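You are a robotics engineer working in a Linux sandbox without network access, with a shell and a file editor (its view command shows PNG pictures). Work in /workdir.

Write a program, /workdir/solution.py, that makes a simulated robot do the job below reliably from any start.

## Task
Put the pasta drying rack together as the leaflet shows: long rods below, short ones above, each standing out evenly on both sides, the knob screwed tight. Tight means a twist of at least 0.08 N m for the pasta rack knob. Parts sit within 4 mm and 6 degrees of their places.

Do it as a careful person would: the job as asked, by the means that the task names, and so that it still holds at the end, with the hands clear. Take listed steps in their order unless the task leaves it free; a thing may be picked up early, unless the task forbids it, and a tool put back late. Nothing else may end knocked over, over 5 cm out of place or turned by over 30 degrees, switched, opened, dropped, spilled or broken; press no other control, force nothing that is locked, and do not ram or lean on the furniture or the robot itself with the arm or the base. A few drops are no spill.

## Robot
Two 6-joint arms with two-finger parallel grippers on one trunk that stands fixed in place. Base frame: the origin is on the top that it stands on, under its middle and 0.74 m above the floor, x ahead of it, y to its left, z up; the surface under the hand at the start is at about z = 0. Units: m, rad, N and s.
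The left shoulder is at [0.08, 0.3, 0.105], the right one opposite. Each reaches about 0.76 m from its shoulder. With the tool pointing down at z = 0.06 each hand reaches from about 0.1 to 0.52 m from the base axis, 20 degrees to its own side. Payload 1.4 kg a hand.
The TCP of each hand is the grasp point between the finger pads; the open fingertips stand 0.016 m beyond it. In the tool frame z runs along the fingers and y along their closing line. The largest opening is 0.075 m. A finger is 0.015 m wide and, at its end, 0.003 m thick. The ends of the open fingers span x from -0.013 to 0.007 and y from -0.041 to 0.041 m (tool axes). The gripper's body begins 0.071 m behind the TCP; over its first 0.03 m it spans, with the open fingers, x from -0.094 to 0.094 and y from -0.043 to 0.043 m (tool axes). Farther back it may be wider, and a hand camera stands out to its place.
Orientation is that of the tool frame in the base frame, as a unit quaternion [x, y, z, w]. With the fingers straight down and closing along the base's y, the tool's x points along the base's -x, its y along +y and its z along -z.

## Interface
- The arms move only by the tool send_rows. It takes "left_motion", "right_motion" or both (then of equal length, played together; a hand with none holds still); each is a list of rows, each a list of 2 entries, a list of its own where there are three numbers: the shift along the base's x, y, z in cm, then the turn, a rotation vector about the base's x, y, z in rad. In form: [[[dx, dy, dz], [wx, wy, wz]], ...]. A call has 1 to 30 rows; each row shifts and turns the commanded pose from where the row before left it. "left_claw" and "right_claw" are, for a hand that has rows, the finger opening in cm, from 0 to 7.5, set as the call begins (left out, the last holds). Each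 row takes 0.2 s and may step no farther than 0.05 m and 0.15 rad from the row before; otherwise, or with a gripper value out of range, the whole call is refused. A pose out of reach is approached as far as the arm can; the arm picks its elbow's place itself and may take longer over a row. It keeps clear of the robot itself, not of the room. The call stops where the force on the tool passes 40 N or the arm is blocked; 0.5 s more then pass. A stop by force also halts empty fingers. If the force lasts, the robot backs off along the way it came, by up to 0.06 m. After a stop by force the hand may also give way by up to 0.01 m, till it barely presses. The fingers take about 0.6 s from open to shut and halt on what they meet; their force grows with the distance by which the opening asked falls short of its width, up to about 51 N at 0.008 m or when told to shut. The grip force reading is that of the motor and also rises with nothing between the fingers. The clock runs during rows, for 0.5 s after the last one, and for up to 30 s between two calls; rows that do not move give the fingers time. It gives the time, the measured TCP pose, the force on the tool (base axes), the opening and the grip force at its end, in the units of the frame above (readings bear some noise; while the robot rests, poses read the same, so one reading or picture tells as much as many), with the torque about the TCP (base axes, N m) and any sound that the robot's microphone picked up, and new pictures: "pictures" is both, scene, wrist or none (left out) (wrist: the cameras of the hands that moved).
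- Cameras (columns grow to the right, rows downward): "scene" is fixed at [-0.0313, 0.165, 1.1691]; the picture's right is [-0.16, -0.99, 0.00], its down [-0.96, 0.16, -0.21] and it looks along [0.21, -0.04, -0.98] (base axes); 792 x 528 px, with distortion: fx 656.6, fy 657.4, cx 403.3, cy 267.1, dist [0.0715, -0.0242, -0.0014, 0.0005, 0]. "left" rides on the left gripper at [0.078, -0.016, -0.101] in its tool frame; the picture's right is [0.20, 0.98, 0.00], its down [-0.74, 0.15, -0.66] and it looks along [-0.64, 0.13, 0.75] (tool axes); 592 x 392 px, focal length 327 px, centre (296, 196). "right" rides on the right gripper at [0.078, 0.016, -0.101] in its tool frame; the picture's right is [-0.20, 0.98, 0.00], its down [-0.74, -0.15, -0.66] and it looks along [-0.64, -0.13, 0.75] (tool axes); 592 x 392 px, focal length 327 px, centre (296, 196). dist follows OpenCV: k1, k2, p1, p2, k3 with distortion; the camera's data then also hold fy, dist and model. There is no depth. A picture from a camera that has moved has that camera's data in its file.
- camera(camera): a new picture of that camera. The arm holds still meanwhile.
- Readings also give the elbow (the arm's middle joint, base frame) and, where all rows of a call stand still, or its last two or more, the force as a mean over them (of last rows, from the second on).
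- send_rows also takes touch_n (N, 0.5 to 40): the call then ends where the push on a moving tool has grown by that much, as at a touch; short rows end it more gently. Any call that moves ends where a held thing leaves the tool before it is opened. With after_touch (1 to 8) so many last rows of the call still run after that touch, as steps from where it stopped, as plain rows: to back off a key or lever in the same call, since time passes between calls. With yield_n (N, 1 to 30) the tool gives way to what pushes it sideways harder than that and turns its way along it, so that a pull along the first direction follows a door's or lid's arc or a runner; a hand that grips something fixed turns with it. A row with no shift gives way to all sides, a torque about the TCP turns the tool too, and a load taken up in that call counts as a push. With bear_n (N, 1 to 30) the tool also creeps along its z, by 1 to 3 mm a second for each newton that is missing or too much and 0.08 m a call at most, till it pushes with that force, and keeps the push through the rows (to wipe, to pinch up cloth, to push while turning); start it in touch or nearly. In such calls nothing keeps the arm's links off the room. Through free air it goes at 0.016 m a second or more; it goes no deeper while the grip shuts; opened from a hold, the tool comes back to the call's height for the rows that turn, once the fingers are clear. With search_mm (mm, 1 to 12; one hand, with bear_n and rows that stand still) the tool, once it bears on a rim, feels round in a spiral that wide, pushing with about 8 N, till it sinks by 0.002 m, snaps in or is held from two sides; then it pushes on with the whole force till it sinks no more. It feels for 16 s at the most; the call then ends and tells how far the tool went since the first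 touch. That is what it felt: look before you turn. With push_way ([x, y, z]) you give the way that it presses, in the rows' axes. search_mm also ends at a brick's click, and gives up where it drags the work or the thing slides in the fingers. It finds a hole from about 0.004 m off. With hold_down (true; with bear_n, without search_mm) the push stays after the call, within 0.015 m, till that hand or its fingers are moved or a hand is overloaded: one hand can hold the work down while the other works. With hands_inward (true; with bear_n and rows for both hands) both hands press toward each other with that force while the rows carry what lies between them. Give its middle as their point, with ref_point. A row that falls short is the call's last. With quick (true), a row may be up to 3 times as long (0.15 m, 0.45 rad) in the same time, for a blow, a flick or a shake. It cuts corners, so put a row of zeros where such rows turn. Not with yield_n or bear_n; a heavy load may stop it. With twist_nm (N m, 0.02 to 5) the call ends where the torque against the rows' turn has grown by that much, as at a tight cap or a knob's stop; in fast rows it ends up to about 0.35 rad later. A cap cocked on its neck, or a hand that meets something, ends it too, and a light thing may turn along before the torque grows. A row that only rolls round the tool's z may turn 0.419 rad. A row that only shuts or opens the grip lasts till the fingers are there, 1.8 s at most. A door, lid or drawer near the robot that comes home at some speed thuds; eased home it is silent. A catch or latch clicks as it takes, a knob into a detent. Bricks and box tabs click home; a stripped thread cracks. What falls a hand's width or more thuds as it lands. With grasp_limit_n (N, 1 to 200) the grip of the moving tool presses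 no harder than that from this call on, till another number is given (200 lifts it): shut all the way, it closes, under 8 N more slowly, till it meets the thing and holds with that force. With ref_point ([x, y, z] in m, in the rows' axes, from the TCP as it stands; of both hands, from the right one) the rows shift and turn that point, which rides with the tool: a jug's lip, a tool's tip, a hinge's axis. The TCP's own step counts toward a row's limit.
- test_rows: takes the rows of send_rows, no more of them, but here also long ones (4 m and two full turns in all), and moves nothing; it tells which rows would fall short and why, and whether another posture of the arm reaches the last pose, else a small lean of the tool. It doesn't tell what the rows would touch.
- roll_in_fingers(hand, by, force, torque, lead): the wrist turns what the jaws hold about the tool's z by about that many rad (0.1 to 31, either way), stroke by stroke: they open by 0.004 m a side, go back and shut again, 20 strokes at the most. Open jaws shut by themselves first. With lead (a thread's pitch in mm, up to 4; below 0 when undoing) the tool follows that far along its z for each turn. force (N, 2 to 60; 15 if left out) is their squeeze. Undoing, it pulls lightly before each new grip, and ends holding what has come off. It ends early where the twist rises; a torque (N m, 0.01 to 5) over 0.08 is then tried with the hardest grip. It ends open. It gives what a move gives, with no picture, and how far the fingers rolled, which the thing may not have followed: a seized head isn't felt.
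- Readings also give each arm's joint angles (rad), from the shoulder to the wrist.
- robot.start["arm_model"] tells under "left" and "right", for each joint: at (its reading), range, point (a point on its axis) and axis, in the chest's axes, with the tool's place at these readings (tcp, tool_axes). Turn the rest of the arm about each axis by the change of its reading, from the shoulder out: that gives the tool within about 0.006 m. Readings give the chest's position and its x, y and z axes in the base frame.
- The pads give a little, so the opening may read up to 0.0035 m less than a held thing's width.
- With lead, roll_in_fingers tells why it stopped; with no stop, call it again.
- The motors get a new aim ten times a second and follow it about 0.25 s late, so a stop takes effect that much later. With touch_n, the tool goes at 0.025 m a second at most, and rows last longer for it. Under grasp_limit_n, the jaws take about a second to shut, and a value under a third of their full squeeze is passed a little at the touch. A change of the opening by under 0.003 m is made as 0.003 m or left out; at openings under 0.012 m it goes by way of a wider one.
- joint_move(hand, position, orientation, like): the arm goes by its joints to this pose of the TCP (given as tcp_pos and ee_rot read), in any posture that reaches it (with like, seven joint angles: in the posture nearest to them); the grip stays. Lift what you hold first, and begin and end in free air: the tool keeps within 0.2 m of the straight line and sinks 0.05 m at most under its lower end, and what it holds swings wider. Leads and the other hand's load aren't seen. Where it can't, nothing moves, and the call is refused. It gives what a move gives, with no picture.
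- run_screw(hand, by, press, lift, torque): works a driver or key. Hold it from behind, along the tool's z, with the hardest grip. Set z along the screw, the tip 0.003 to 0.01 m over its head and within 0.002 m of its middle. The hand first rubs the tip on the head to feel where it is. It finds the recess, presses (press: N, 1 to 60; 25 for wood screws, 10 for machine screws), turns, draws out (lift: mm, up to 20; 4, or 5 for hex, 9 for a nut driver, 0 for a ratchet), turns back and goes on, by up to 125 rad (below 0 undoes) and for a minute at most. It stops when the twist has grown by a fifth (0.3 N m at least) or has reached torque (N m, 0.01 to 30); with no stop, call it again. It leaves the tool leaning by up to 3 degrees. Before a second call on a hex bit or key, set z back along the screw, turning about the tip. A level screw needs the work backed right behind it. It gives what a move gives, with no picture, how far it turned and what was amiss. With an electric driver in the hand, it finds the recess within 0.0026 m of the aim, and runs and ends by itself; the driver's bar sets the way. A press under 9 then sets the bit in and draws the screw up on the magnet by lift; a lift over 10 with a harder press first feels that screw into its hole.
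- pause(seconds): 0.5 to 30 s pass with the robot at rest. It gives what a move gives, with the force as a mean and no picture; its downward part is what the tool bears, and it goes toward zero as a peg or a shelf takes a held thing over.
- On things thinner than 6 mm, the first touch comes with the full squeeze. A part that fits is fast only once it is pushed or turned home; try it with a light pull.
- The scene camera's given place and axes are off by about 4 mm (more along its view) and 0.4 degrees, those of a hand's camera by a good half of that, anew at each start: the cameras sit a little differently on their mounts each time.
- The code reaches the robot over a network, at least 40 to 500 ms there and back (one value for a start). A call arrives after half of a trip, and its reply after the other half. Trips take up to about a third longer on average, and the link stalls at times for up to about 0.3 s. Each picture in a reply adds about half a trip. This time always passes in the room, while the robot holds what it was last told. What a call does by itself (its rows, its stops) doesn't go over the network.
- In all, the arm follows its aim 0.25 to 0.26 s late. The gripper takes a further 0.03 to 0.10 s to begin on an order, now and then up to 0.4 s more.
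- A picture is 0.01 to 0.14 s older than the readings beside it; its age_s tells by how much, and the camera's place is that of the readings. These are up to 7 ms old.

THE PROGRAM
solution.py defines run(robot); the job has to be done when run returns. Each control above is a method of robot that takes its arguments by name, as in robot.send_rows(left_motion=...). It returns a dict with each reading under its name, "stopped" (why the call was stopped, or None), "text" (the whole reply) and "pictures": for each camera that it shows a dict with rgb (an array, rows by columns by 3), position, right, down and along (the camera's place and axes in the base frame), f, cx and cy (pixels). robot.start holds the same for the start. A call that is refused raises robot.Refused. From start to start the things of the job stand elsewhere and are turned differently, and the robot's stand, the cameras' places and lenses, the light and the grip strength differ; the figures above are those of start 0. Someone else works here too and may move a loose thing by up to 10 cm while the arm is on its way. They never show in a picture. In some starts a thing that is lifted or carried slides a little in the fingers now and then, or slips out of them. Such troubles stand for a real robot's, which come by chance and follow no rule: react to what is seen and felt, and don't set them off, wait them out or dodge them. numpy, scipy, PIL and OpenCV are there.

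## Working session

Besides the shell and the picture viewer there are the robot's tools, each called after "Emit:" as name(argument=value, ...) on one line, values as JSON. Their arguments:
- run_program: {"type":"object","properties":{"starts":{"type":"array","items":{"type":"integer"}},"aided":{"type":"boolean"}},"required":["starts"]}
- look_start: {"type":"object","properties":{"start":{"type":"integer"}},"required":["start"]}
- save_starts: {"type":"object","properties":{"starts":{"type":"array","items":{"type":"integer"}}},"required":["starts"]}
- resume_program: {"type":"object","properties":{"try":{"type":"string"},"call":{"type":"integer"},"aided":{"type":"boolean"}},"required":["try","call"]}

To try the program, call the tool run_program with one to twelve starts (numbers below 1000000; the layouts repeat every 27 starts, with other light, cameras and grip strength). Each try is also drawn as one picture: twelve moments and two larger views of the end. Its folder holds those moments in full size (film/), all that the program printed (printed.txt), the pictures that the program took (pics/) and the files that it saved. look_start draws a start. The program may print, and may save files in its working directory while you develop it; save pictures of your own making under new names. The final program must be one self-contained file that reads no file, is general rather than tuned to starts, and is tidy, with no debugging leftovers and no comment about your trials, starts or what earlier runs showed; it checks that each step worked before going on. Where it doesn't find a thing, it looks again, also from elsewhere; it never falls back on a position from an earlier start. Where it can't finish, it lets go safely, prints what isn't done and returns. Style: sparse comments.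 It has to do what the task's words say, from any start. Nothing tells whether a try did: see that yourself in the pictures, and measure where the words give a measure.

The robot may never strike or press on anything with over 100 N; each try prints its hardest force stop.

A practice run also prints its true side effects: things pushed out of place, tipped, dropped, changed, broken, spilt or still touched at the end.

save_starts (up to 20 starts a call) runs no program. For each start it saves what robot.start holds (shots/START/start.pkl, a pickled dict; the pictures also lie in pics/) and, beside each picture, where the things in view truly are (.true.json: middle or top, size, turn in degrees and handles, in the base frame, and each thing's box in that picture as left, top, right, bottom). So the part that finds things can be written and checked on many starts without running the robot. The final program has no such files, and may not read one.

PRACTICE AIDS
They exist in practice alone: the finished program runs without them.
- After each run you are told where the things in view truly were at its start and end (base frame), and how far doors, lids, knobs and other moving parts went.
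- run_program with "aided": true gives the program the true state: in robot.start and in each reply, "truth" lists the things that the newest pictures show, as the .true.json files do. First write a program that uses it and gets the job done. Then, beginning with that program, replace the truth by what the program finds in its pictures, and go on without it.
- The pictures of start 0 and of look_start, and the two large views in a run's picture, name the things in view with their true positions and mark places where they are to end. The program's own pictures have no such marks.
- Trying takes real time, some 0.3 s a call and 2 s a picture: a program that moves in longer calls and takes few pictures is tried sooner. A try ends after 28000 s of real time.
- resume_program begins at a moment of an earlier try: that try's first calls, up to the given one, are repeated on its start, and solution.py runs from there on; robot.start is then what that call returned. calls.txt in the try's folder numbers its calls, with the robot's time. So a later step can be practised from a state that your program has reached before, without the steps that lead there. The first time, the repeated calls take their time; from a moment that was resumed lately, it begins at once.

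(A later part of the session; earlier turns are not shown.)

```bash
cd /workdir; wc -l dev/src/*.py; cat dev/src/h*.py
```

```text
   190 dev/src/a_geometry.py
   264 dev/src/b_shapes.py
   187 dev/src/c_belief.py
   320 dev/src/d_vision.py
   124 dev/src/e_arm.py
   268 dev/src/f_cell.py
   175 dev/src/g_survey.py
   254 dev/src/h_hands.py
   338 dev/src/i_job.py
  2120 total
# ---------------------------------------------------------------- handling the parts

Plan = namedtuple('Plan', 'score arm hold symmetry way')
NO_PLAN = Plan(0, None, None, None, None)
RUN_UP, LIFT = 0.055, 0.06


def lowering(T):
    return slide(Z, np.array([LIFT, 0.002])) @ T


def picking(T, obstacles):
    return [(T, 0, obstacles), (T, RUN_UP, obstacles), (lowering(T)[0], 0, obstacles)]


class Planner(Bench):
    """Chooses arms and holds, and what to move first where none will do."""

    def reach(self, arm, shape, holds, stages, touch=None):
        """For each hold, the ease of its worst stage under the best of the shape's symmetries, and that symmetry.

        A stage is a pose of the part, how far the hand stands back from it, and the obstacles; it grips at the first.
        With things that it may touch, the part counts as a load.
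        """
        G = shape.symmetries[:, None] @ holds
        hands = np.array([T @ G @ slide(Z, -back) for T, back, _ in stages])
        load = place_balls(inverse(G), NO_BALLS if touch is None else shape.balls)
        how = dict(touch=touch or (), strangers=place_balls(shift(shoulder(-arm.side)), ARM_COLUMN))
        ease = arm.room(hands).min(0)
        for i, opening in [*enumerate([shape.jaws[0]] * len(stages)), (0, shape.width)]:
            able = ease > 0
            ease[able] = np.minimum(ease[able], self.ease(arm, hands[i][able], stages[i][2], load[able], opening=opening, **how))
        return ease.max(0), shape.symmetries[ease.argmax(0)]

    def plan_carry(self, thing, T, ways, rack_move=np.eye(4), rough=False):
        """The best way to pick the thing up at T and lead it along one of the ways."""
        shape, obstacles, plans = thing.shape, self.obstacles(thing, rack_move=rack_move), [NO_PLAN]
        worth = (1 - shape.costs) * np.where(shape.firm, 1, 0.5 * rough)
        holds, worth = shape.holds[worth > 0], worth[worth > 0]
        for arm in self.arms:
            pick, first = self.reach(arm, shape, holds, picking(T, obstacles))
            able = np.flatnonzero(pick > 0)
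            for way in ways if len(able) else ():
                stages = [(rack_move @ W, 0, obstacles) for W in way] + [(rack_move @ way[-1], 0.02, obstacles)]
                lead, last = self.reach(arm, shape, holds[able], stages, self.rack)
                scores = np.minimum(1.3 * pick[able], lead) * worth[able]
                i = scores.argmax()
                plans.append(Plan(scores[i], arm, holds[able[i]], first[able[i]], way @ last[i]))
        return max(plans, key=lambda plan: plan.score)

    def plan_guide(self, thing, way, whole_rack=False):
        """The best way to take hold of a part of the rack and guide it along a way."""
        shape, plans = thing.shape, [NO_PLAN]
        stages = [(T, 0, self.obstacles(thing, rack_move=T @ inverse(way[0]) if whole_rack else np.eye(4)))
                  for T in way[np.linspace(0, len(way) - 1, 5).astype(int)]]
        for arm in self.arms:
            ease, first = self.reach(arm, shape, shape.holds, stages + [(thing.pose, RUN_UP, stages[0][2])])
            scores = ease * (1 - shape.costs) * shape.firm
            i = scores.argmax()
            plans.append(Plan(scores[i], arm, shape.holds[i], first[i], way @ first[i]))
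        return max(plans, key=lambda plan: plan.score)

    def elbow_room(self, balls, *without):
        """The least gap from the balls to the robot's fixed parts and to the things."""
        fixed = np.vstack([BODY] + [arm.balls()[ARM_END - 2:] for arm in self.arms])
        gaps = [thing.shape.distance(carry(inverse(T), balls[..., :3])) - balls[..., 3] for thing, T in self.obstacles(*without).items()]
        return np.min(gaps + [ball_gaps(balls, fixed)], (0, -1))

    def rack_fits(self, T):
        """Whether a whole rack could turn on the spot with its foot at T."""
        sweep = np.c_[lathe([(LONG / 2, 0.085), (LONG / 2, 0.125)], 32), np.full(64, ROD_RADIUS)]
        return self.elbow_room(place_balls(T, sweep), *self.rack) > 0.015

    def rack_moves(self):
        """Shifts and turns of the rack on the table, the smaller ones mostly first."""
        steps = lattice(np.arange(-3, 5) * 0.03, np.arange(-3, 4) * 0.03, np.arange(-3, 4) * 25 * DEG)
        ends = shift(steps * [1, 1, 0]) @ self.foot.pose @ turn(Z, steps[:, 2])
        rim = np.c_[ring(FOOT_RADIUS - 0.01, 0.015, 40), np.full(40, 0.01)]
        gaps = [self.elbow_room(place_balls(shift(steps * [s, s, 0]) @ self.foot.pose, rim), *self.rack) for s in (0, 0.3, 0.6, 1)]
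        free = (np.min(gaps, 0) > np.minimum(gaps[0] - 0.001, 0.015)) & self.rack_fits(ends)
        efforts = (12 * norm(steps[:, :2], axis=1) + 0.5 * abs(steps[:, 2])) * self.dice.uniform(1, 2.5, len(steps))
        return [ends[i] @ inverse(self.foot.pose) for i in np.argsort(efforts) if free[i] and efforts[i]]

    def free_spots(self, thing, count):
        shape, n = thing.shape, 3000
        spots = (shift(self.dice.uniform((0.1, -0.4, 0), (0.55, 0.4, 0), (n, 3))) @ turn(Z, self.dice.uniform(0, 2 * np.pi, n))
                 @ self.dice.choice(shape.restings, n))
        return spots[self.elbow_room(place_balls(spots, shape.balls), thing) > 0.03][:count]

    def plan_change(self, thing, ways, least):
        """A move of the rack, or else of the thing, after which a carry would score over least: handle and plan."""
        handle, moves, spots = self.rack[:2][-1], [np.eye(4), *self.rack_moves()], [thing.pose, *self.free_spots(thing, 300)]

        @cache
        def drag(i):
            end = moves[i] @ handle.pose
            if handle is self.foot:  # the fingertips have play in the socket
                way = (end - handle.pose)[:3, 3]
                end = shift(way * 0.012 / max(norm(way), 0.03)) @ end @ turn(Z, spin_of(moves[i])[2].clip(-15 * DEG, 15 * DEG))
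            return self.plan_guide(handle, line(handle.pose, end), True)

        @cache
        def relay(j):
            return self.plan_carry(thing, thing.pose, [lowering(spots[j])], rough=True)

        def options():
            yield from ((i, 0) for i in range(1, len(moves))[:130])
            within_reach = list(itertools.islice((j for j in range(1, len(spots)) if relay(j).score > 0.03), 40))
            yield from ((0, j) for j in within_reach if handle is not self.foot or self.rack_fits(self.foot.pose))
            yield from zip(range(1, len(moves)), within_reach * 4)

        best = least, None, NO_PLAN
        for tried, (i, j) in enumerate(options()):
            score = self.plan_carry(thing, spots[j], ways, moves[i]).score
            if score > best[0] and j:
                score = min(score, 3 * relay(j).score)
            if score > best[0] and i:
                score = min(score, 3 * drag(i).score)
            if score > best[0]:
                best = (score, handle, drag(i)) if i else (score, thing, relay(j))
            if best[1] and best[0] > max(0.55 - tried / 400, 0.3):
                break
        return best[1:]


class Hands(Planner):
    """Taking hold of parts, showing them to the cameras and letting them go."""

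    def take(self, thing, plan):
        arm, (wide, tight) = plan.arm, thing.shape.jaws
        thing.displace(plan.symmetry)
        for rider in self.things:
            if rider.parent is thing:
                rider.local = inverse(plan.symmetry) @ rider.local

        def hand(back):
            return thing.pose @ plan.hold @ slide(Z, -back)

        self.reserve(arm, [hand(0), hand(RUN_UP), *(plan.way @ plan.hold if thing in self.rack else lowering(hand(0)))])
        self.move(arm, arm.posture(hand(RUN_UP)), opening=OPEN)
        for back, opening in ((0.028, OPEN), (0, wide)):
            view = self.picture(arm)
            if thing not in (self.track_rack(view) if thing in self.rack else self.track(view, thing)):
                raise Setback(f'the {thing.name} is not where it was seen')
            arm.busy = True
            if not back:
                arm.set_jaws(opening)
            arm.glide(hand(back), 0.3)
            if back:
                arm.settle(hand(back), 0.0015, arm.pose[:3, 2])
        arm.set_jaws(tight)
        if not tight and abs(arm.opening - thing.shape.width) > 0.005:
            raise Setback(f'the hand missed the {thing.name}')

    def grasp(self, thing, plan):
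        self.take(thing, plan)
        thing.attach(plan.arm, spread(0.5 if thing in self.rack else 1.5, 1.5))
        plan.arm.held = thing

    def lift(self, thing, plan):
        self.grasp(thing, plan)
        plan.arm.glide(slide(Z, LIFT) @ plan.arm.pose, 0.4)
        self.check_hold(plan.arm)

    def check_hold(self, arm):
        """Sees how the thing sits in the fingers, also with the other hand's camera where the own one is not enough."""
        thing, sights = arm.held, []
        arm.doubt_hold(1.5, 4)
        view, points = self.picture(arm), thing.shape.balls[:, :3]
        while not (self.track(view, thing) and max(thing.doubt_from(arm, end).max() for end in points[[0, -1]]) < 0.005):
            if len(sights) == 3:
                raise Setback(f'it is not clear how the {thing.name} sits in the fingers')
            arm.doubt_hold(2 * len(sights), 8 * len(sights))
            view = self.look_round(carry(thing.pose, points), thing.pose[:3, 2], 0, sights + [arm.pose[:3, 2]], (0.2, 0.55))
            sights.append(unit(view.pose[:3, 3] - arm.pose[:3, 3]))

    def release(self, arm, onto=None):
        """Opens the hand and draws it back the freest way."""
        thing, arm.held = arm.held, None
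        if thing:
            thing.attach(onto, spread(2, 2))
        in_socket = self.foot.shape.distance(carry(inverse(self.foot.pose) @ arm.pose, 0.012 * EZ)) == 0
        arm.set_jaws(0 if in_socket else min(arm.opening + 0.028, OPEN))
        leans = np.array([0, 20, -20, 40, -40, 60, -60][:1 if in_socket else 7]) * DEG
        hands = arm.pose @ shift(np.array([0.015, 0.03, 0.045])[:, None, None] * -turn(Y, leans)[:, :3, 2])
        ease = np.minimum.accumulate(self.ease(arm, hands, self.obstacles(), touch=(), strangers=self.other(arm).balls()))
        merit = ease - 0.2 * abs(leans) + [[0], [0.3], [0.6]] - 9 * (np.minimum.accumulate(arm.room(hands)) < -0.3)
        arm.busy, arm.claim = False, NO_BALLS
        if merit.max() > -5:
            arm.glide(np.concatenate(hands)[merit.argmax()], 0.4)

    def lay_down(self, arm, spot):
        thing = arm.held
        self.reserve(arm, arm.holding(lowering(spot)))
        self.move(arm, arm.posture(arm.holding(lowering(spot)[0])))
        self.track(self.picture(arm), thing)
        arm.glide(arm.holding(slide(Z, -0.002) @ spot), 0.3)
        self.release(arm)
        self.unsure.add(thing)

    def guide(self, thing, plan, press=0):
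        """Takes hold of a part of the rack, moves it as the plan's way does and lets go."""
        change, arm = inverse(plan.way[0]) @ plan.way, plan.arm
        self.take(thing, plan)
        arm.follow(thing.pose @ change @ inverse(thing.seen_from(arm)), 0.3, press=press)
        if thing is self.rack[:2][-1] and not press:
            end = thing.pose @ change[-1] @ self.foot.seen_from(thing)
            self.foot.put(shift(end[:3, 3] * [1, 1, 0]) @ turn(Z, bearing(end[:3, 0])), spread([6, 6, 0.2], [0.05, 0.05, 6]))
            self.unsure.add(self.foot)
        else:
            thing.displace(change[-1])
        self.release(arm)

    def keep_knob_in_reach(self):
        """Stands the knob elsewhere if the finished rack could bar the way to it."""
        knob, shape = self.knob, self.knob.shape

        def access(T):
            stages = picking(T, {**self.obstacles(knob, *self.rods), Crown: self.foot.pose})
            return max(self.reach(arm, shape, shape.holds, stages)[0].max() for arm in self.arms)

        if knob not in self.rack and access(knob.pose) < 0.05:
            self.at_hand = knob
            self.locate(knob)
            spots = (T for T in self.free_spots(knob, 300) if T[2, 2] > 0.9 and access(T) > 0.65)
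            plan = self.plan_carry(knob, knob.pose, [lowering(T) for T in itertools.islice(spots, 25)])
            if plan.score > 0.1:
                self.lift(knob, plan)
                self.lay_down(plan.arm, plan.way[-1])

    def fetch(self, thing, base, ways):
        """Lifts the thing in a hold that can lead it along one of the ways on the base; gives the arm and that way."""
        for changes_left in range(4, -1, -1):
            self.locate(self.foot)
            self.locate(thing)
            plan = self.plan_carry(thing, thing.pose, base.pose @ ways)
            score = plan.score * (base is not self.foot or self.rack_fits(self.foot.pose))
            if score > 0.25 or not changes_left:
                break
            handle, change = self.plan_change(thing, base.pose @ ways, 1.5 * score)
            if handle is thing:
                self.lift(thing, change)
                self.lay_down(change.arm, change.way[-1])
            elif handle:
                self.guide(handle, change)
            else:
                break
        if not plan.score:
            raise Setback(f'no hand can bring the {thing.name} to its place')
        way = inverse(base.pose) @ plan.way
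        self.lift(thing, plan)
        return plan.arm, way
```

```bash
cd /workdir; cat dev/src/i*.py; cat dev/mk.sh; cat dev/x10.py
```

```text
# ---------------------------------------------------------------- the job

class Joint:
    """A held part that goes along its z (sense +1 or -1) into its place on a base; depth 0 is where they first meet."""

    def __init__(self, arm, base, mouth, sense, tip):
        self.arm, self.thing, self.base, self.mouth, self.sense, self.tip = arm, arm.held, base, mouth, sense, tip * EZ

    @property
    def onward(self):
        return self.sense * (self.base.pose @ self.mouth)[:3, 2]

    def place(self, depth):
        return self.mouth @ slide(Z, self.sense * depth)

    def hand(self, depth, change=np.eye(4)):
        return self.arm.holding(self.base.pose @ self.place(depth) @ change)

    def progress(self):
        """How deep the part's tip is, and how far off the line."""
        off = carry(inverse(self.mouth) @ self.thing.seen_from(self.base), self.tip) - self.tip
        return self.sense * off[2], norm(off[:2])

    def tip_in_hand(self):
        return carry(self.thing.seen_from(self.arm), self.tip)

    def settle(self, depth, within):
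        self.arm.settle(self.hand(depth), within, self.onward, self.tip_in_hand())


class Job(Hands):
    def glance(self, joint, view, **how):
        """Fits the held part and the rack to the view; tells whether both sides of the joint showed."""
        seen = self.track(view, joint.thing, *self.rack, **how)
        return joint.thing in seen and joint.base in seen

    def present(self, joint, stroke, slant, within):
        """Lines the held part up just short of its place, as seen from unlike sides."""
        arm, thing, sights, good = joint.arm, joint.thing, [], 0

        def doubt():
            return thing.doubt_from(joint.base, joint.tip)[:2].max()

        def glance(view):
            return self.glance(joint, view, possible=lambda: joint.progress()[0] < 0.003)

        self.reserve(arm, joint.hand(np.linspace(-0.025, stroke, 6)))
        self.move(arm, arm.posture(joint.hand(-0.025)))
        arm.doubt_hold(1, 2)
        glance(self.picture(arm))
        while good < 2 or doubt() > within + 0.0002 * len(sights):
            if len(sights) == min(good + 3, 7):
                raise Setback(f'the {thing.name} cannot be seen at its place')
            mouth = carry(joint.base.pose @ joint.mouth, joint.tip)
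            points = np.vstack([mouth - np.outer([0.004, 0.008, 0.015, 0.025, 0.04, 0.07], joint.onward),
                                mouth + lattice([-0.015, 0.015], [-0.015, 0.015], [-0.02, 0.02])[::2], mouth + on_axis(-0.04, 0.04)])
            if glance(self.look_round(points, -joint.onward, slant, sights)):
                good += 1
                joint.settle(-0.007, 0.002)
        glance(self.picture(self.other(arm)))
        glance(self.picture(arm))
        joint.settle(-0.004, within)

    def enter(self, joint, stroke, slant):
        """Lowers the held part until it has found its way in, feeling round where it catches."""
        arm, round_trip = joint.arm, np.linspace(0, 4 * np.pi, 40)
        for _ in range(3):
            self.present(joint, stroke, slant, 0.0005)
            arm.glide(joint.hand(0.007), 0.08)
            for radius in (0.0015, 0.003, None):
                if joint.progress()[0] > 0.003:
                    joint.thing.loosen(spread(1, 1))
                    self.glance(joint, self.picture(self.other(arm)))
                    depth, off = joint.progress()
                    if depth > 0.003 and off < 0.003:
                        return
                if radius:
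                    wiggle = shift(radius * np.c_[np.cos(round_trip), np.sin(round_trip), 0 * round_trip])
                    arm.follow(joint.hand(0.009, wiggle @ turn(Z, 10 * radius * np.sin(2.5 * round_trip))), 0.06)
                    arm.glide(joint.hand(0.009), 0.06)
            arm.glide(joint.hand(-0.025), 0.3)
        raise Setback(f'the {joint.thing.name} does not go in')

    def leave(self, joint, place, doubt):
        """Lets go of a part that is in its joint, and takes it to be near its place on the base."""
        self.rack.append(joint.thing)
        joint.arm.held = None
        self.foot.loosen(spread([1.5, 1.5, 0], [0, 0, 1.5]))
        joint.thing.put(joint.base.pose @ place, doubt, joint.base)
        self.release(joint.arm)

    def measure(self, thing, points, axis, slant):
        """Looks at a part of the rack until its place along its own axis is sure. If the rack shows without it, it is loose."""
        sights, good, missing = [], 0, 0
        self.locate(self.foot)
        thing.loosen(spread([0, 0, 3], 0.5))
        while len(sights) < good + 4:
            view = self.look_round(carry(thing.pose, points), axis, slant, sights, (0.16, 0.5))
            seen = self.track_rack(view)
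            if thing.parent in seen:
                good += thing in seen and seen[thing].ends() > 0.65
                missing += thing not in seen and rate([view], thing.shape, thing.pose) < 0.2
            if good > 3 or good > 1 and thing.doubt_from(thing.parent)[2] < 0.0007:
                return
        if missing > 2 and not good:
            self.rack.remove(thing)
            self.lose(thing)
        raise Setback(f'the {thing.name} does not show in its place')

    def fit_post(self):
        post, foot, seat = self.post, self.foot, slide(Z, FOOT_HEIGHT)
        self.at_hand = post
        if post not in self.rack:
            arm, way = self.fetch(post, foot, seat @ slide(Z, np.array([[0.045, 0.02, 0]])))
            joint = Joint(arm, foot, way[-1] @ slide(Z, TENON_LENGTH), -1, -TENON_LENGTH)
            self.enter(joint, TENON_LENGTH, 0.5)
            try:
                arm.glide(joint.hand(TENON_LENGTH), 0.15, press=4)
                arm.glide(joint.hand(TENON_LENGTH), press=22)
            finally:
                self.leave(joint, way[-1], spread([0.3, 0.3, 0], 0.6))
        self.measure(post, lathe([(0.05, 0), (0.01, 0.06), (0.01, 0.15)], 6), EZ, 0.4)
        height = post.seen_from(foot)[2, 3] - FOOT_HEIGHT
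        if height > 0.002:
            self.guide(post, self.plan_slide(post, -height), press=26)
            raise Setback(f'the post stood {height / MM:.0f} mm too high')

    def plan_slide(self, thing, by):
        plan = self.plan_guide(thing, thing.pose @ slide(Z, np.linspace(0, by, 20)))
        if not plan.score:
            raise Setback(f'no hand can get at the {thing.name}')
        return plan

    def hole(self, rod, level):
        """The middle of that hole in the rod's axes."""
        return carry(self.post.seen_from(rod), HOLES[level][:3, 3])

    def rod_at(self, level):
        return next((rod for rod in self.rods if rod in self.rack and norm(self.hole(rod, level)[:2]) < 0.013), None)

    def fit_rod(self, level, within=0.003):
        """Sees to it that a rod stands out evenly from that hole; tells whether it needed no correction."""
        if not self.rod_at(level):
            self.thread_rod(level)
        rod = self.at_hand = self.rod_at(level)
        for count in range(4):
            self.measure(rod, on_axis(*np.array([-1.1, -1, -0.9, 0, 0.9, 1, 1.1]) * rod.shape.half), rod.pose[:3, 2], 0)
            if abs(self.hole(rod, level)[2]) < min(within + 0.0004 * count, 0.003):
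                return not count
            self.correct_rod(rod, level)
        raise Setback(f'the {rod.name} does not get even')

    def correct_rod(self, rod, level, most=0.03):
        """Slides the rod toward its place, held straight in the hole so that it does not bind."""
        plan = self.plan_slide(rod, self.hole(rod, level)[2].clip(-most, most))
        self.grasp(rod, plan)
        self.rack.remove(rod)
        T, by, axis = rod.seen_from(self.post), self.hole(rod, level)[2], HOLES[level][:3, 2]
        place = frame(spin(swing(T[:3, 2], axis * (axis @ T[:3, 2]))) @ T[:3, :3], HOLES[level][:3, 3])
        self.push_rod(Joint(plan.arm, self.post, place @ slide(Z, -by), np.sign(by), 0), min(abs(by), most))

    def mend_rods(self, count):
        """Sees to those of the lowest rods that have been pushed far off since they were fitted."""
        for level in range(count):
            if not self.rod_at(level) or abs(self.hole(self.rod_at(level), level)[2]) > 0.008:
                self.attempt(self.fit_rod, level)

    def even_rods(self):
        """Measures all rods again and corrects them, until a whole round needs no correction."""
        for within in (0.002, 0.0025, 0.003, 0.003, 0.003):
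            if all([self.attempt(self.fit_rod, level, within) for level in range(len(HOLES))]):
                return
        raise Setback('the rods do not stay even')

    def thread_rod(self, level):
        self.mend_rods(level)
        self.keep_knob_in_reach()
        post, shape = self.post, self.rods[level].shape
        stroke = shape.half + POST_FLAT
        ways = HOLES[level] @ turn(X, np.array([[0], [np.pi]])) @ slide(Z, np.linspace(-stroke - 0.025, 0, 5))
        self.locate(self.foot)
        loose = [rod for rod in self.rods if rod.shape is shape and rod not in self.rack]
        for rod in loose:
            self.locate(rod)
        rod = self.at_hand = max(loose, key=lambda rod: self.plan_carry(rod, rod.pose, post.pose @ ways).score + 20 * rod.pose[2, 3])
        arm, way = self.fetch(rod, post, ways)
        joint = Joint(arm, post, way[-1] @ slide(Z, -stroke), 1, shape.half)
        for _ in range(3):
            self.present(joint, stroke, 0.3, 0.0008)
            arm.glide(joint.hand(0.016), 0.08)
            if self.has_entered(joint):
                break
            arm.glide(joint.hand(-0.025), 0.2)
            self.jolt(post)
        else:
            raise Setback(f'the {rod.name} does not go in')
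        self.push_rod(joint, stroke)

    def push_rod(self, joint, depth):
        """Slides the held rod to that depth, aiming beyond it by what friction holds back, and lets go."""
        arm, aim, tip = joint.arm, depth, joint.tip_in_hand()
        try:
            if depth > 0.06:
                arm.glide(joint.hand(0.045), 0.1)
            for _ in range(4):
                arm.glide(joint.hand(aim), 0.2)
                self.foot.loosen(spread([1, 1, 0], [0, 0, 0.5]))
                self.glance(joint, self.picture(arm), possible=lambda: norm(joint.tip_in_hand() - tip) < 0.012)
                short = depth - joint.progress()[0]
                if abs(short) < 0.0008:
                    break
                aim += np.clip(short, -0.003, 0.003)
        finally:
            self.leave(joint, joint.place(joint.progress()[0]), spread([0.4, 0.4, 0], 1))

    def has_entered(self, joint):
        """Whether the rod's tip is inside the post, rather than pushing it away."""
        view = self.picture(self.other(joint.arm))
        before, least = self.belief.state, max(joint.progress()[0] - 0.004, 0.008)
        self.foot.loosen(spread([5, 5, 1], 1.5))
        joint.thing.loosen(spread(1, 1))
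        deep = self.post in self.track(view, *self.rack) and joint.progress()[0] > least
        in_line = joint.thing in self.track(view, joint.thing) and joint.progress()[1] < 0.006
        self.belief.state = before
        return deep and in_line

    def fit_knob(self):
        self.mend_rods(len(HOLES))
        knob = self.at_hand = self.knob
        if knob not in self.rack:
            self.start_knob()
        self.measure(knob, lathe([(0.016, z) for z in (-0.06, -0.02, 0, 0.03)], 4), EZ, 0.2)
        plans = [self.plan_guide(knob, knob.pose @ turn(Z, np.linspace(half, -half, 31) * DEG)) for half in (60, 52, 45, 38, 30, 20)]
        plan = next((plan for plan in plans if plan.score > 0.2), plans[-1])
        if not plan.score:
            raise Setback('no hand can turn the knob')
        self.tighten(plan)

    def start_knob(self):
        """Sets the knob on the stud and turns it until the thread has taken it."""
        top = POST_LENGTH + STUD_LENGTH
        way = slide(Z, top - np.array([-0.025, THREAD_DEPTH, THREAD_DEPTH, THREAD_DEPTH])) @ turn(Z, np.array([0, 0, -30, -60]) * DEG)
        arm, way = self.fetch(self.knob, self.post, way[None])
        joint = Joint(arm, self.post, way[0] @ slide(Z, -0.025), -1, 0)
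        self.enter(joint, THREAD_DEPTH, 0.1)
        try:
            hands = joint.hand(THREAD_DEPTH + 0.001, turn(Z, np.arange(0, -120, -3) * DEG))
            able = (self.ease(arm, hands, self.obstacles(), touch=self.rack) > 0.1) & (arm.room(hands @ slide(Z, -0.02)) > 0)
            hands = hands[:max(20, np.cumprod(able).sum())]
            self.reserve(arm, hands[::4])
            arm.follow(hands, 0.4, press=2)
        finally:
            self.leave(joint, slide(Z, top - THREAD_DEPTH), spread([0.3, 0.3, 0], 1))

    def tighten(self, plan):
        """Turns the knob stroke by stroke. It is tight once it drags the rack round, pressed on the table as that is."""
        knob, arm = self.knob, plan.arm
        stroke = inverse(plan.way[len(plan.way) // 2]) @ plan.way @ plan.hold
        self.reserve(arm, plan.way[::3] @ plan.hold)
        self.park(self.other(arm), place_balls(self.foot.pose, np.array([[0, 0, z, LONG / 2] for z in (0.08, 0.16, 0.22)])))
        self.take(knob, plan)
        heading, dragged = turn(Z, bearing(knob.pose[:3, 0])), 0

        def hands():
            return shift(knob.pose[:3, 3]) @ heading @ stroke

        for count in range(int(9 * 2 * np.pi / gap(stroke[0], stroke[-1])[1])):
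            before = self.foot.pose
            arm.follow(hands()[0 if count else len(stroke) // 2:], 0.9, press=3)
            arm.set_jaws(0.05)
            self.foot.loosen(spread([1, 1, 0], [0, 0, 1]))
            knob.loosen(spread([0, 0, 0.3], 0))
            if len(self.track_rack(self.picture(arm))) < 2:
                raise Setback('the rack is not where it was seen')
            dragged = dragged + 1 if spin_of(inverse(before) @ self.foot.pose)[2] < -5 * DEG else 0
            if dragged > 1 and knob.seen_from(self.post)[2, 3] < POST_LENGTH + 0.003:
                return self.release(arm)
            arm.follow(hands()[::-1], 1.2)
            arm.learn(hands()[0])
            arm.set_jaws(0)
        raise Setback('the knob does not get tight')

    def recover(self):
        """Frees the hands after a setback, and doubts what they were working on."""
        self.unsure |= {self.foot, self.at_hand} - {None, *self.rack[1:]}
        for arm in self.arms:
            thing, arm.held = arm.held, None
            if thing:
                arm.set_jaws(0)
                arm.held = thing
            if arm.lost_hold():
                self.lose(thing)
                arm.held, arm.busy, arm.claim = None, False, NO_BALLS
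            elif thing:
                self.lay_aside(arm)
            elif arm.busy:
                self.release(arm)

    def lay_aside(self, arm):
        thing, obstacles = arm.held, self.obstacles()
        self.jolt(thing)
        self.track(self.picture(arm), thing)
        spots = np.concatenate(self.free_spots(thing, 200)[:, None] @ thing.shape.symmetries)
        ease = np.minimum(*(self.ease(arm, arm.holding(slide(Z, height) @ spots), obstacles, touch=()) for height in (LIFT, 0.008)))
        self.lay_down(arm, spots[ease.argmax()])

    def stand_clear(self):
        for arm in self.arms:
            self.park(arm)

    def attempt(self, step, *arguments, tries=8):
        """Repeats the step until it works; gives its answer if it did at once."""
        for count in range(1, tries + 1):
            try:
                if count > 1 or any(arm.busy for arm in self.arms):
                    self.recover()
                return step(*arguments) and count == 1
            except (Setback, ValueError, cv2.error) as setback:
                if count == tries:
                    raise Defeat(setback) from setback
                print(f'{setback}; trying again')


def run(robot):
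    job = Job(robot)
    steps = [('finding the parts', job.survey), ('the post', job.fit_post),
             *((f'rod {level + 1}', job.fit_rod, level) for level in range(len(HOLES))),
             ('the knob', job.fit_knob), ('the last check of the rods', job.even_rods)]
    try:
        while steps:
            job.attempt(*steps[0][1:])
            del steps[0]
    except Defeat as defeat:
        print(f"Not done ({defeat}): {', '.join(name for name, *_ in steps)}.")
    try:
        job.attempt(job.stand_clear)
    except Defeat as defeat:
        print(f'The hands are not clear: {defeat}.')
#!/bin/bash
cd /workdir; cat dev/src/*.py dev/harness.py $1 > solution.py; python -m pyflakes solution.py 2>/dev/null | grep -v "_time\|_tb\|redefinition" ; python -c "import solution"
def brief():
    return ' '.join(f"{t['name'].split()[-1] if 'rod' not in t['name'] else t['name'][0]+'rod'}({t['centre'][0]*1e3:.0f},{t['centre'][1]*1e3:.0f},{t['centre'][2]*1e3:.0f} y{t['yaw']:.0f} t{t['tilt']:.0f})" for t in _G['truth'] or [] if 'rest' not in t['name'] and 'leaf' not in t['name'] and ('rod' not in t['name'] or abs(t['centre'][2] - 0.018) > 0.0015))
def _wrap(cls, name, pre=None, post=None):
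    f = getattr(cls, name)
    def g(s, *a, **k):
        if pre: log(name, pre(s, *a, **k))
        r = f(s, *a, **k)
        if post: log(name, 'done', post(s, r, *a, **k))
        return r
    setattr(cls, name, g)
def _trace():
    P = lambda p: f'{p.arm.name} {p.score:.2f} hold {pp(p.hold)}'
    _wrap(Hands, 'lift', lambda s, t, p: f'{t.name} {P(p)}', lambda s, r, t, p: f'{pp(inverse(t.seen_from(p.arm)))} w {p.arm.opening*1e3:.1f}')
    _wrap(Hands, 'guide', lambda s, t, p, press=0: f'{t.name} {P(p)} by {pp(inverse(p.way[0]) @ p.way[-1])}')
    _wrap(Hands, 'lay_down', lambda s, a, T: f'{a.name} {pp(T)}')
    _wrap(Hands, 'release', lambda s, a, onto=None: a.name)
    _wrap(Cell, 'park', lambda s, a, *_: a.name)
    _wrap(Bench, 'search', lambda s, t, **k: t.name)
    _wrap(Bench, 'study', lambda s, t: t.name, lambda s, r, t: f'{r} {pp(t.pose)}')
    pr = lambda j: f'progress {np.round(np.array(j.progress()) * 1e3, 1)} doubt {np.round(j.thing.doubt_from(j.base, j.tip) * 1e3, 2)}'
    _wrap(Job, 'glance', None, lambda s, r, j, v, **k: f'{r} {pr(j)}')
    _wrap(Joint, 'settle', None, lambda j, r, *a: pr(j))
    _wrap(Job, 'present', lambda s, j, *a: j.thing.name)
    _wrap(Job, 'has_entered', lambda s, j: pr(j), lambda s, r, j: r)
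    _wrap(Job, 'push_rod', lambda s, j, d: f'{j.arm.name} {d*1e3:.1f}')
    _wrap(Job, 'leave', lambda s, j, *a: pr(j))
    _wrap(Job, 'recover', lambda s: '')
    _wrap(Job, 'measure', lambda s, t, *a: t.name, lambda s, r, t, *a: f'{pp(t.seen_from(t.parent))} foot {pp(s.foot.pose)}\n      TRUTH {brief()}')
    _init = Setback.__init__
    def init(s, *a): _init(s, *a); log('SETBACK', *a, '@', '/'.join(f.name for f in _tb.extract_stack()[-7:-1] if f.name != 'g'), '\n      TRUTH', brief())
    Setback.__init__ = init
    _attempt = Job.attempt
    def attempt(s, step, *a, **k):
        t0 = _time.process_time(); r = _attempt(s, step, *a, **{**k, 'tries': TRIES}); checkpoint(s, step.__name__ + ''.join(map(str, a[:1])) + 'b' * (s.knob in s.rack and bool(a))); return r
    Job.attempt = attempt
_run = run
TRIES = 8
def run(robot):
    _instrument(); _trace()
    try: _run(_Rec(robot))
    except Exception: log(_tb.format_exc()); print(_tb.format_exc()[-600:])
```

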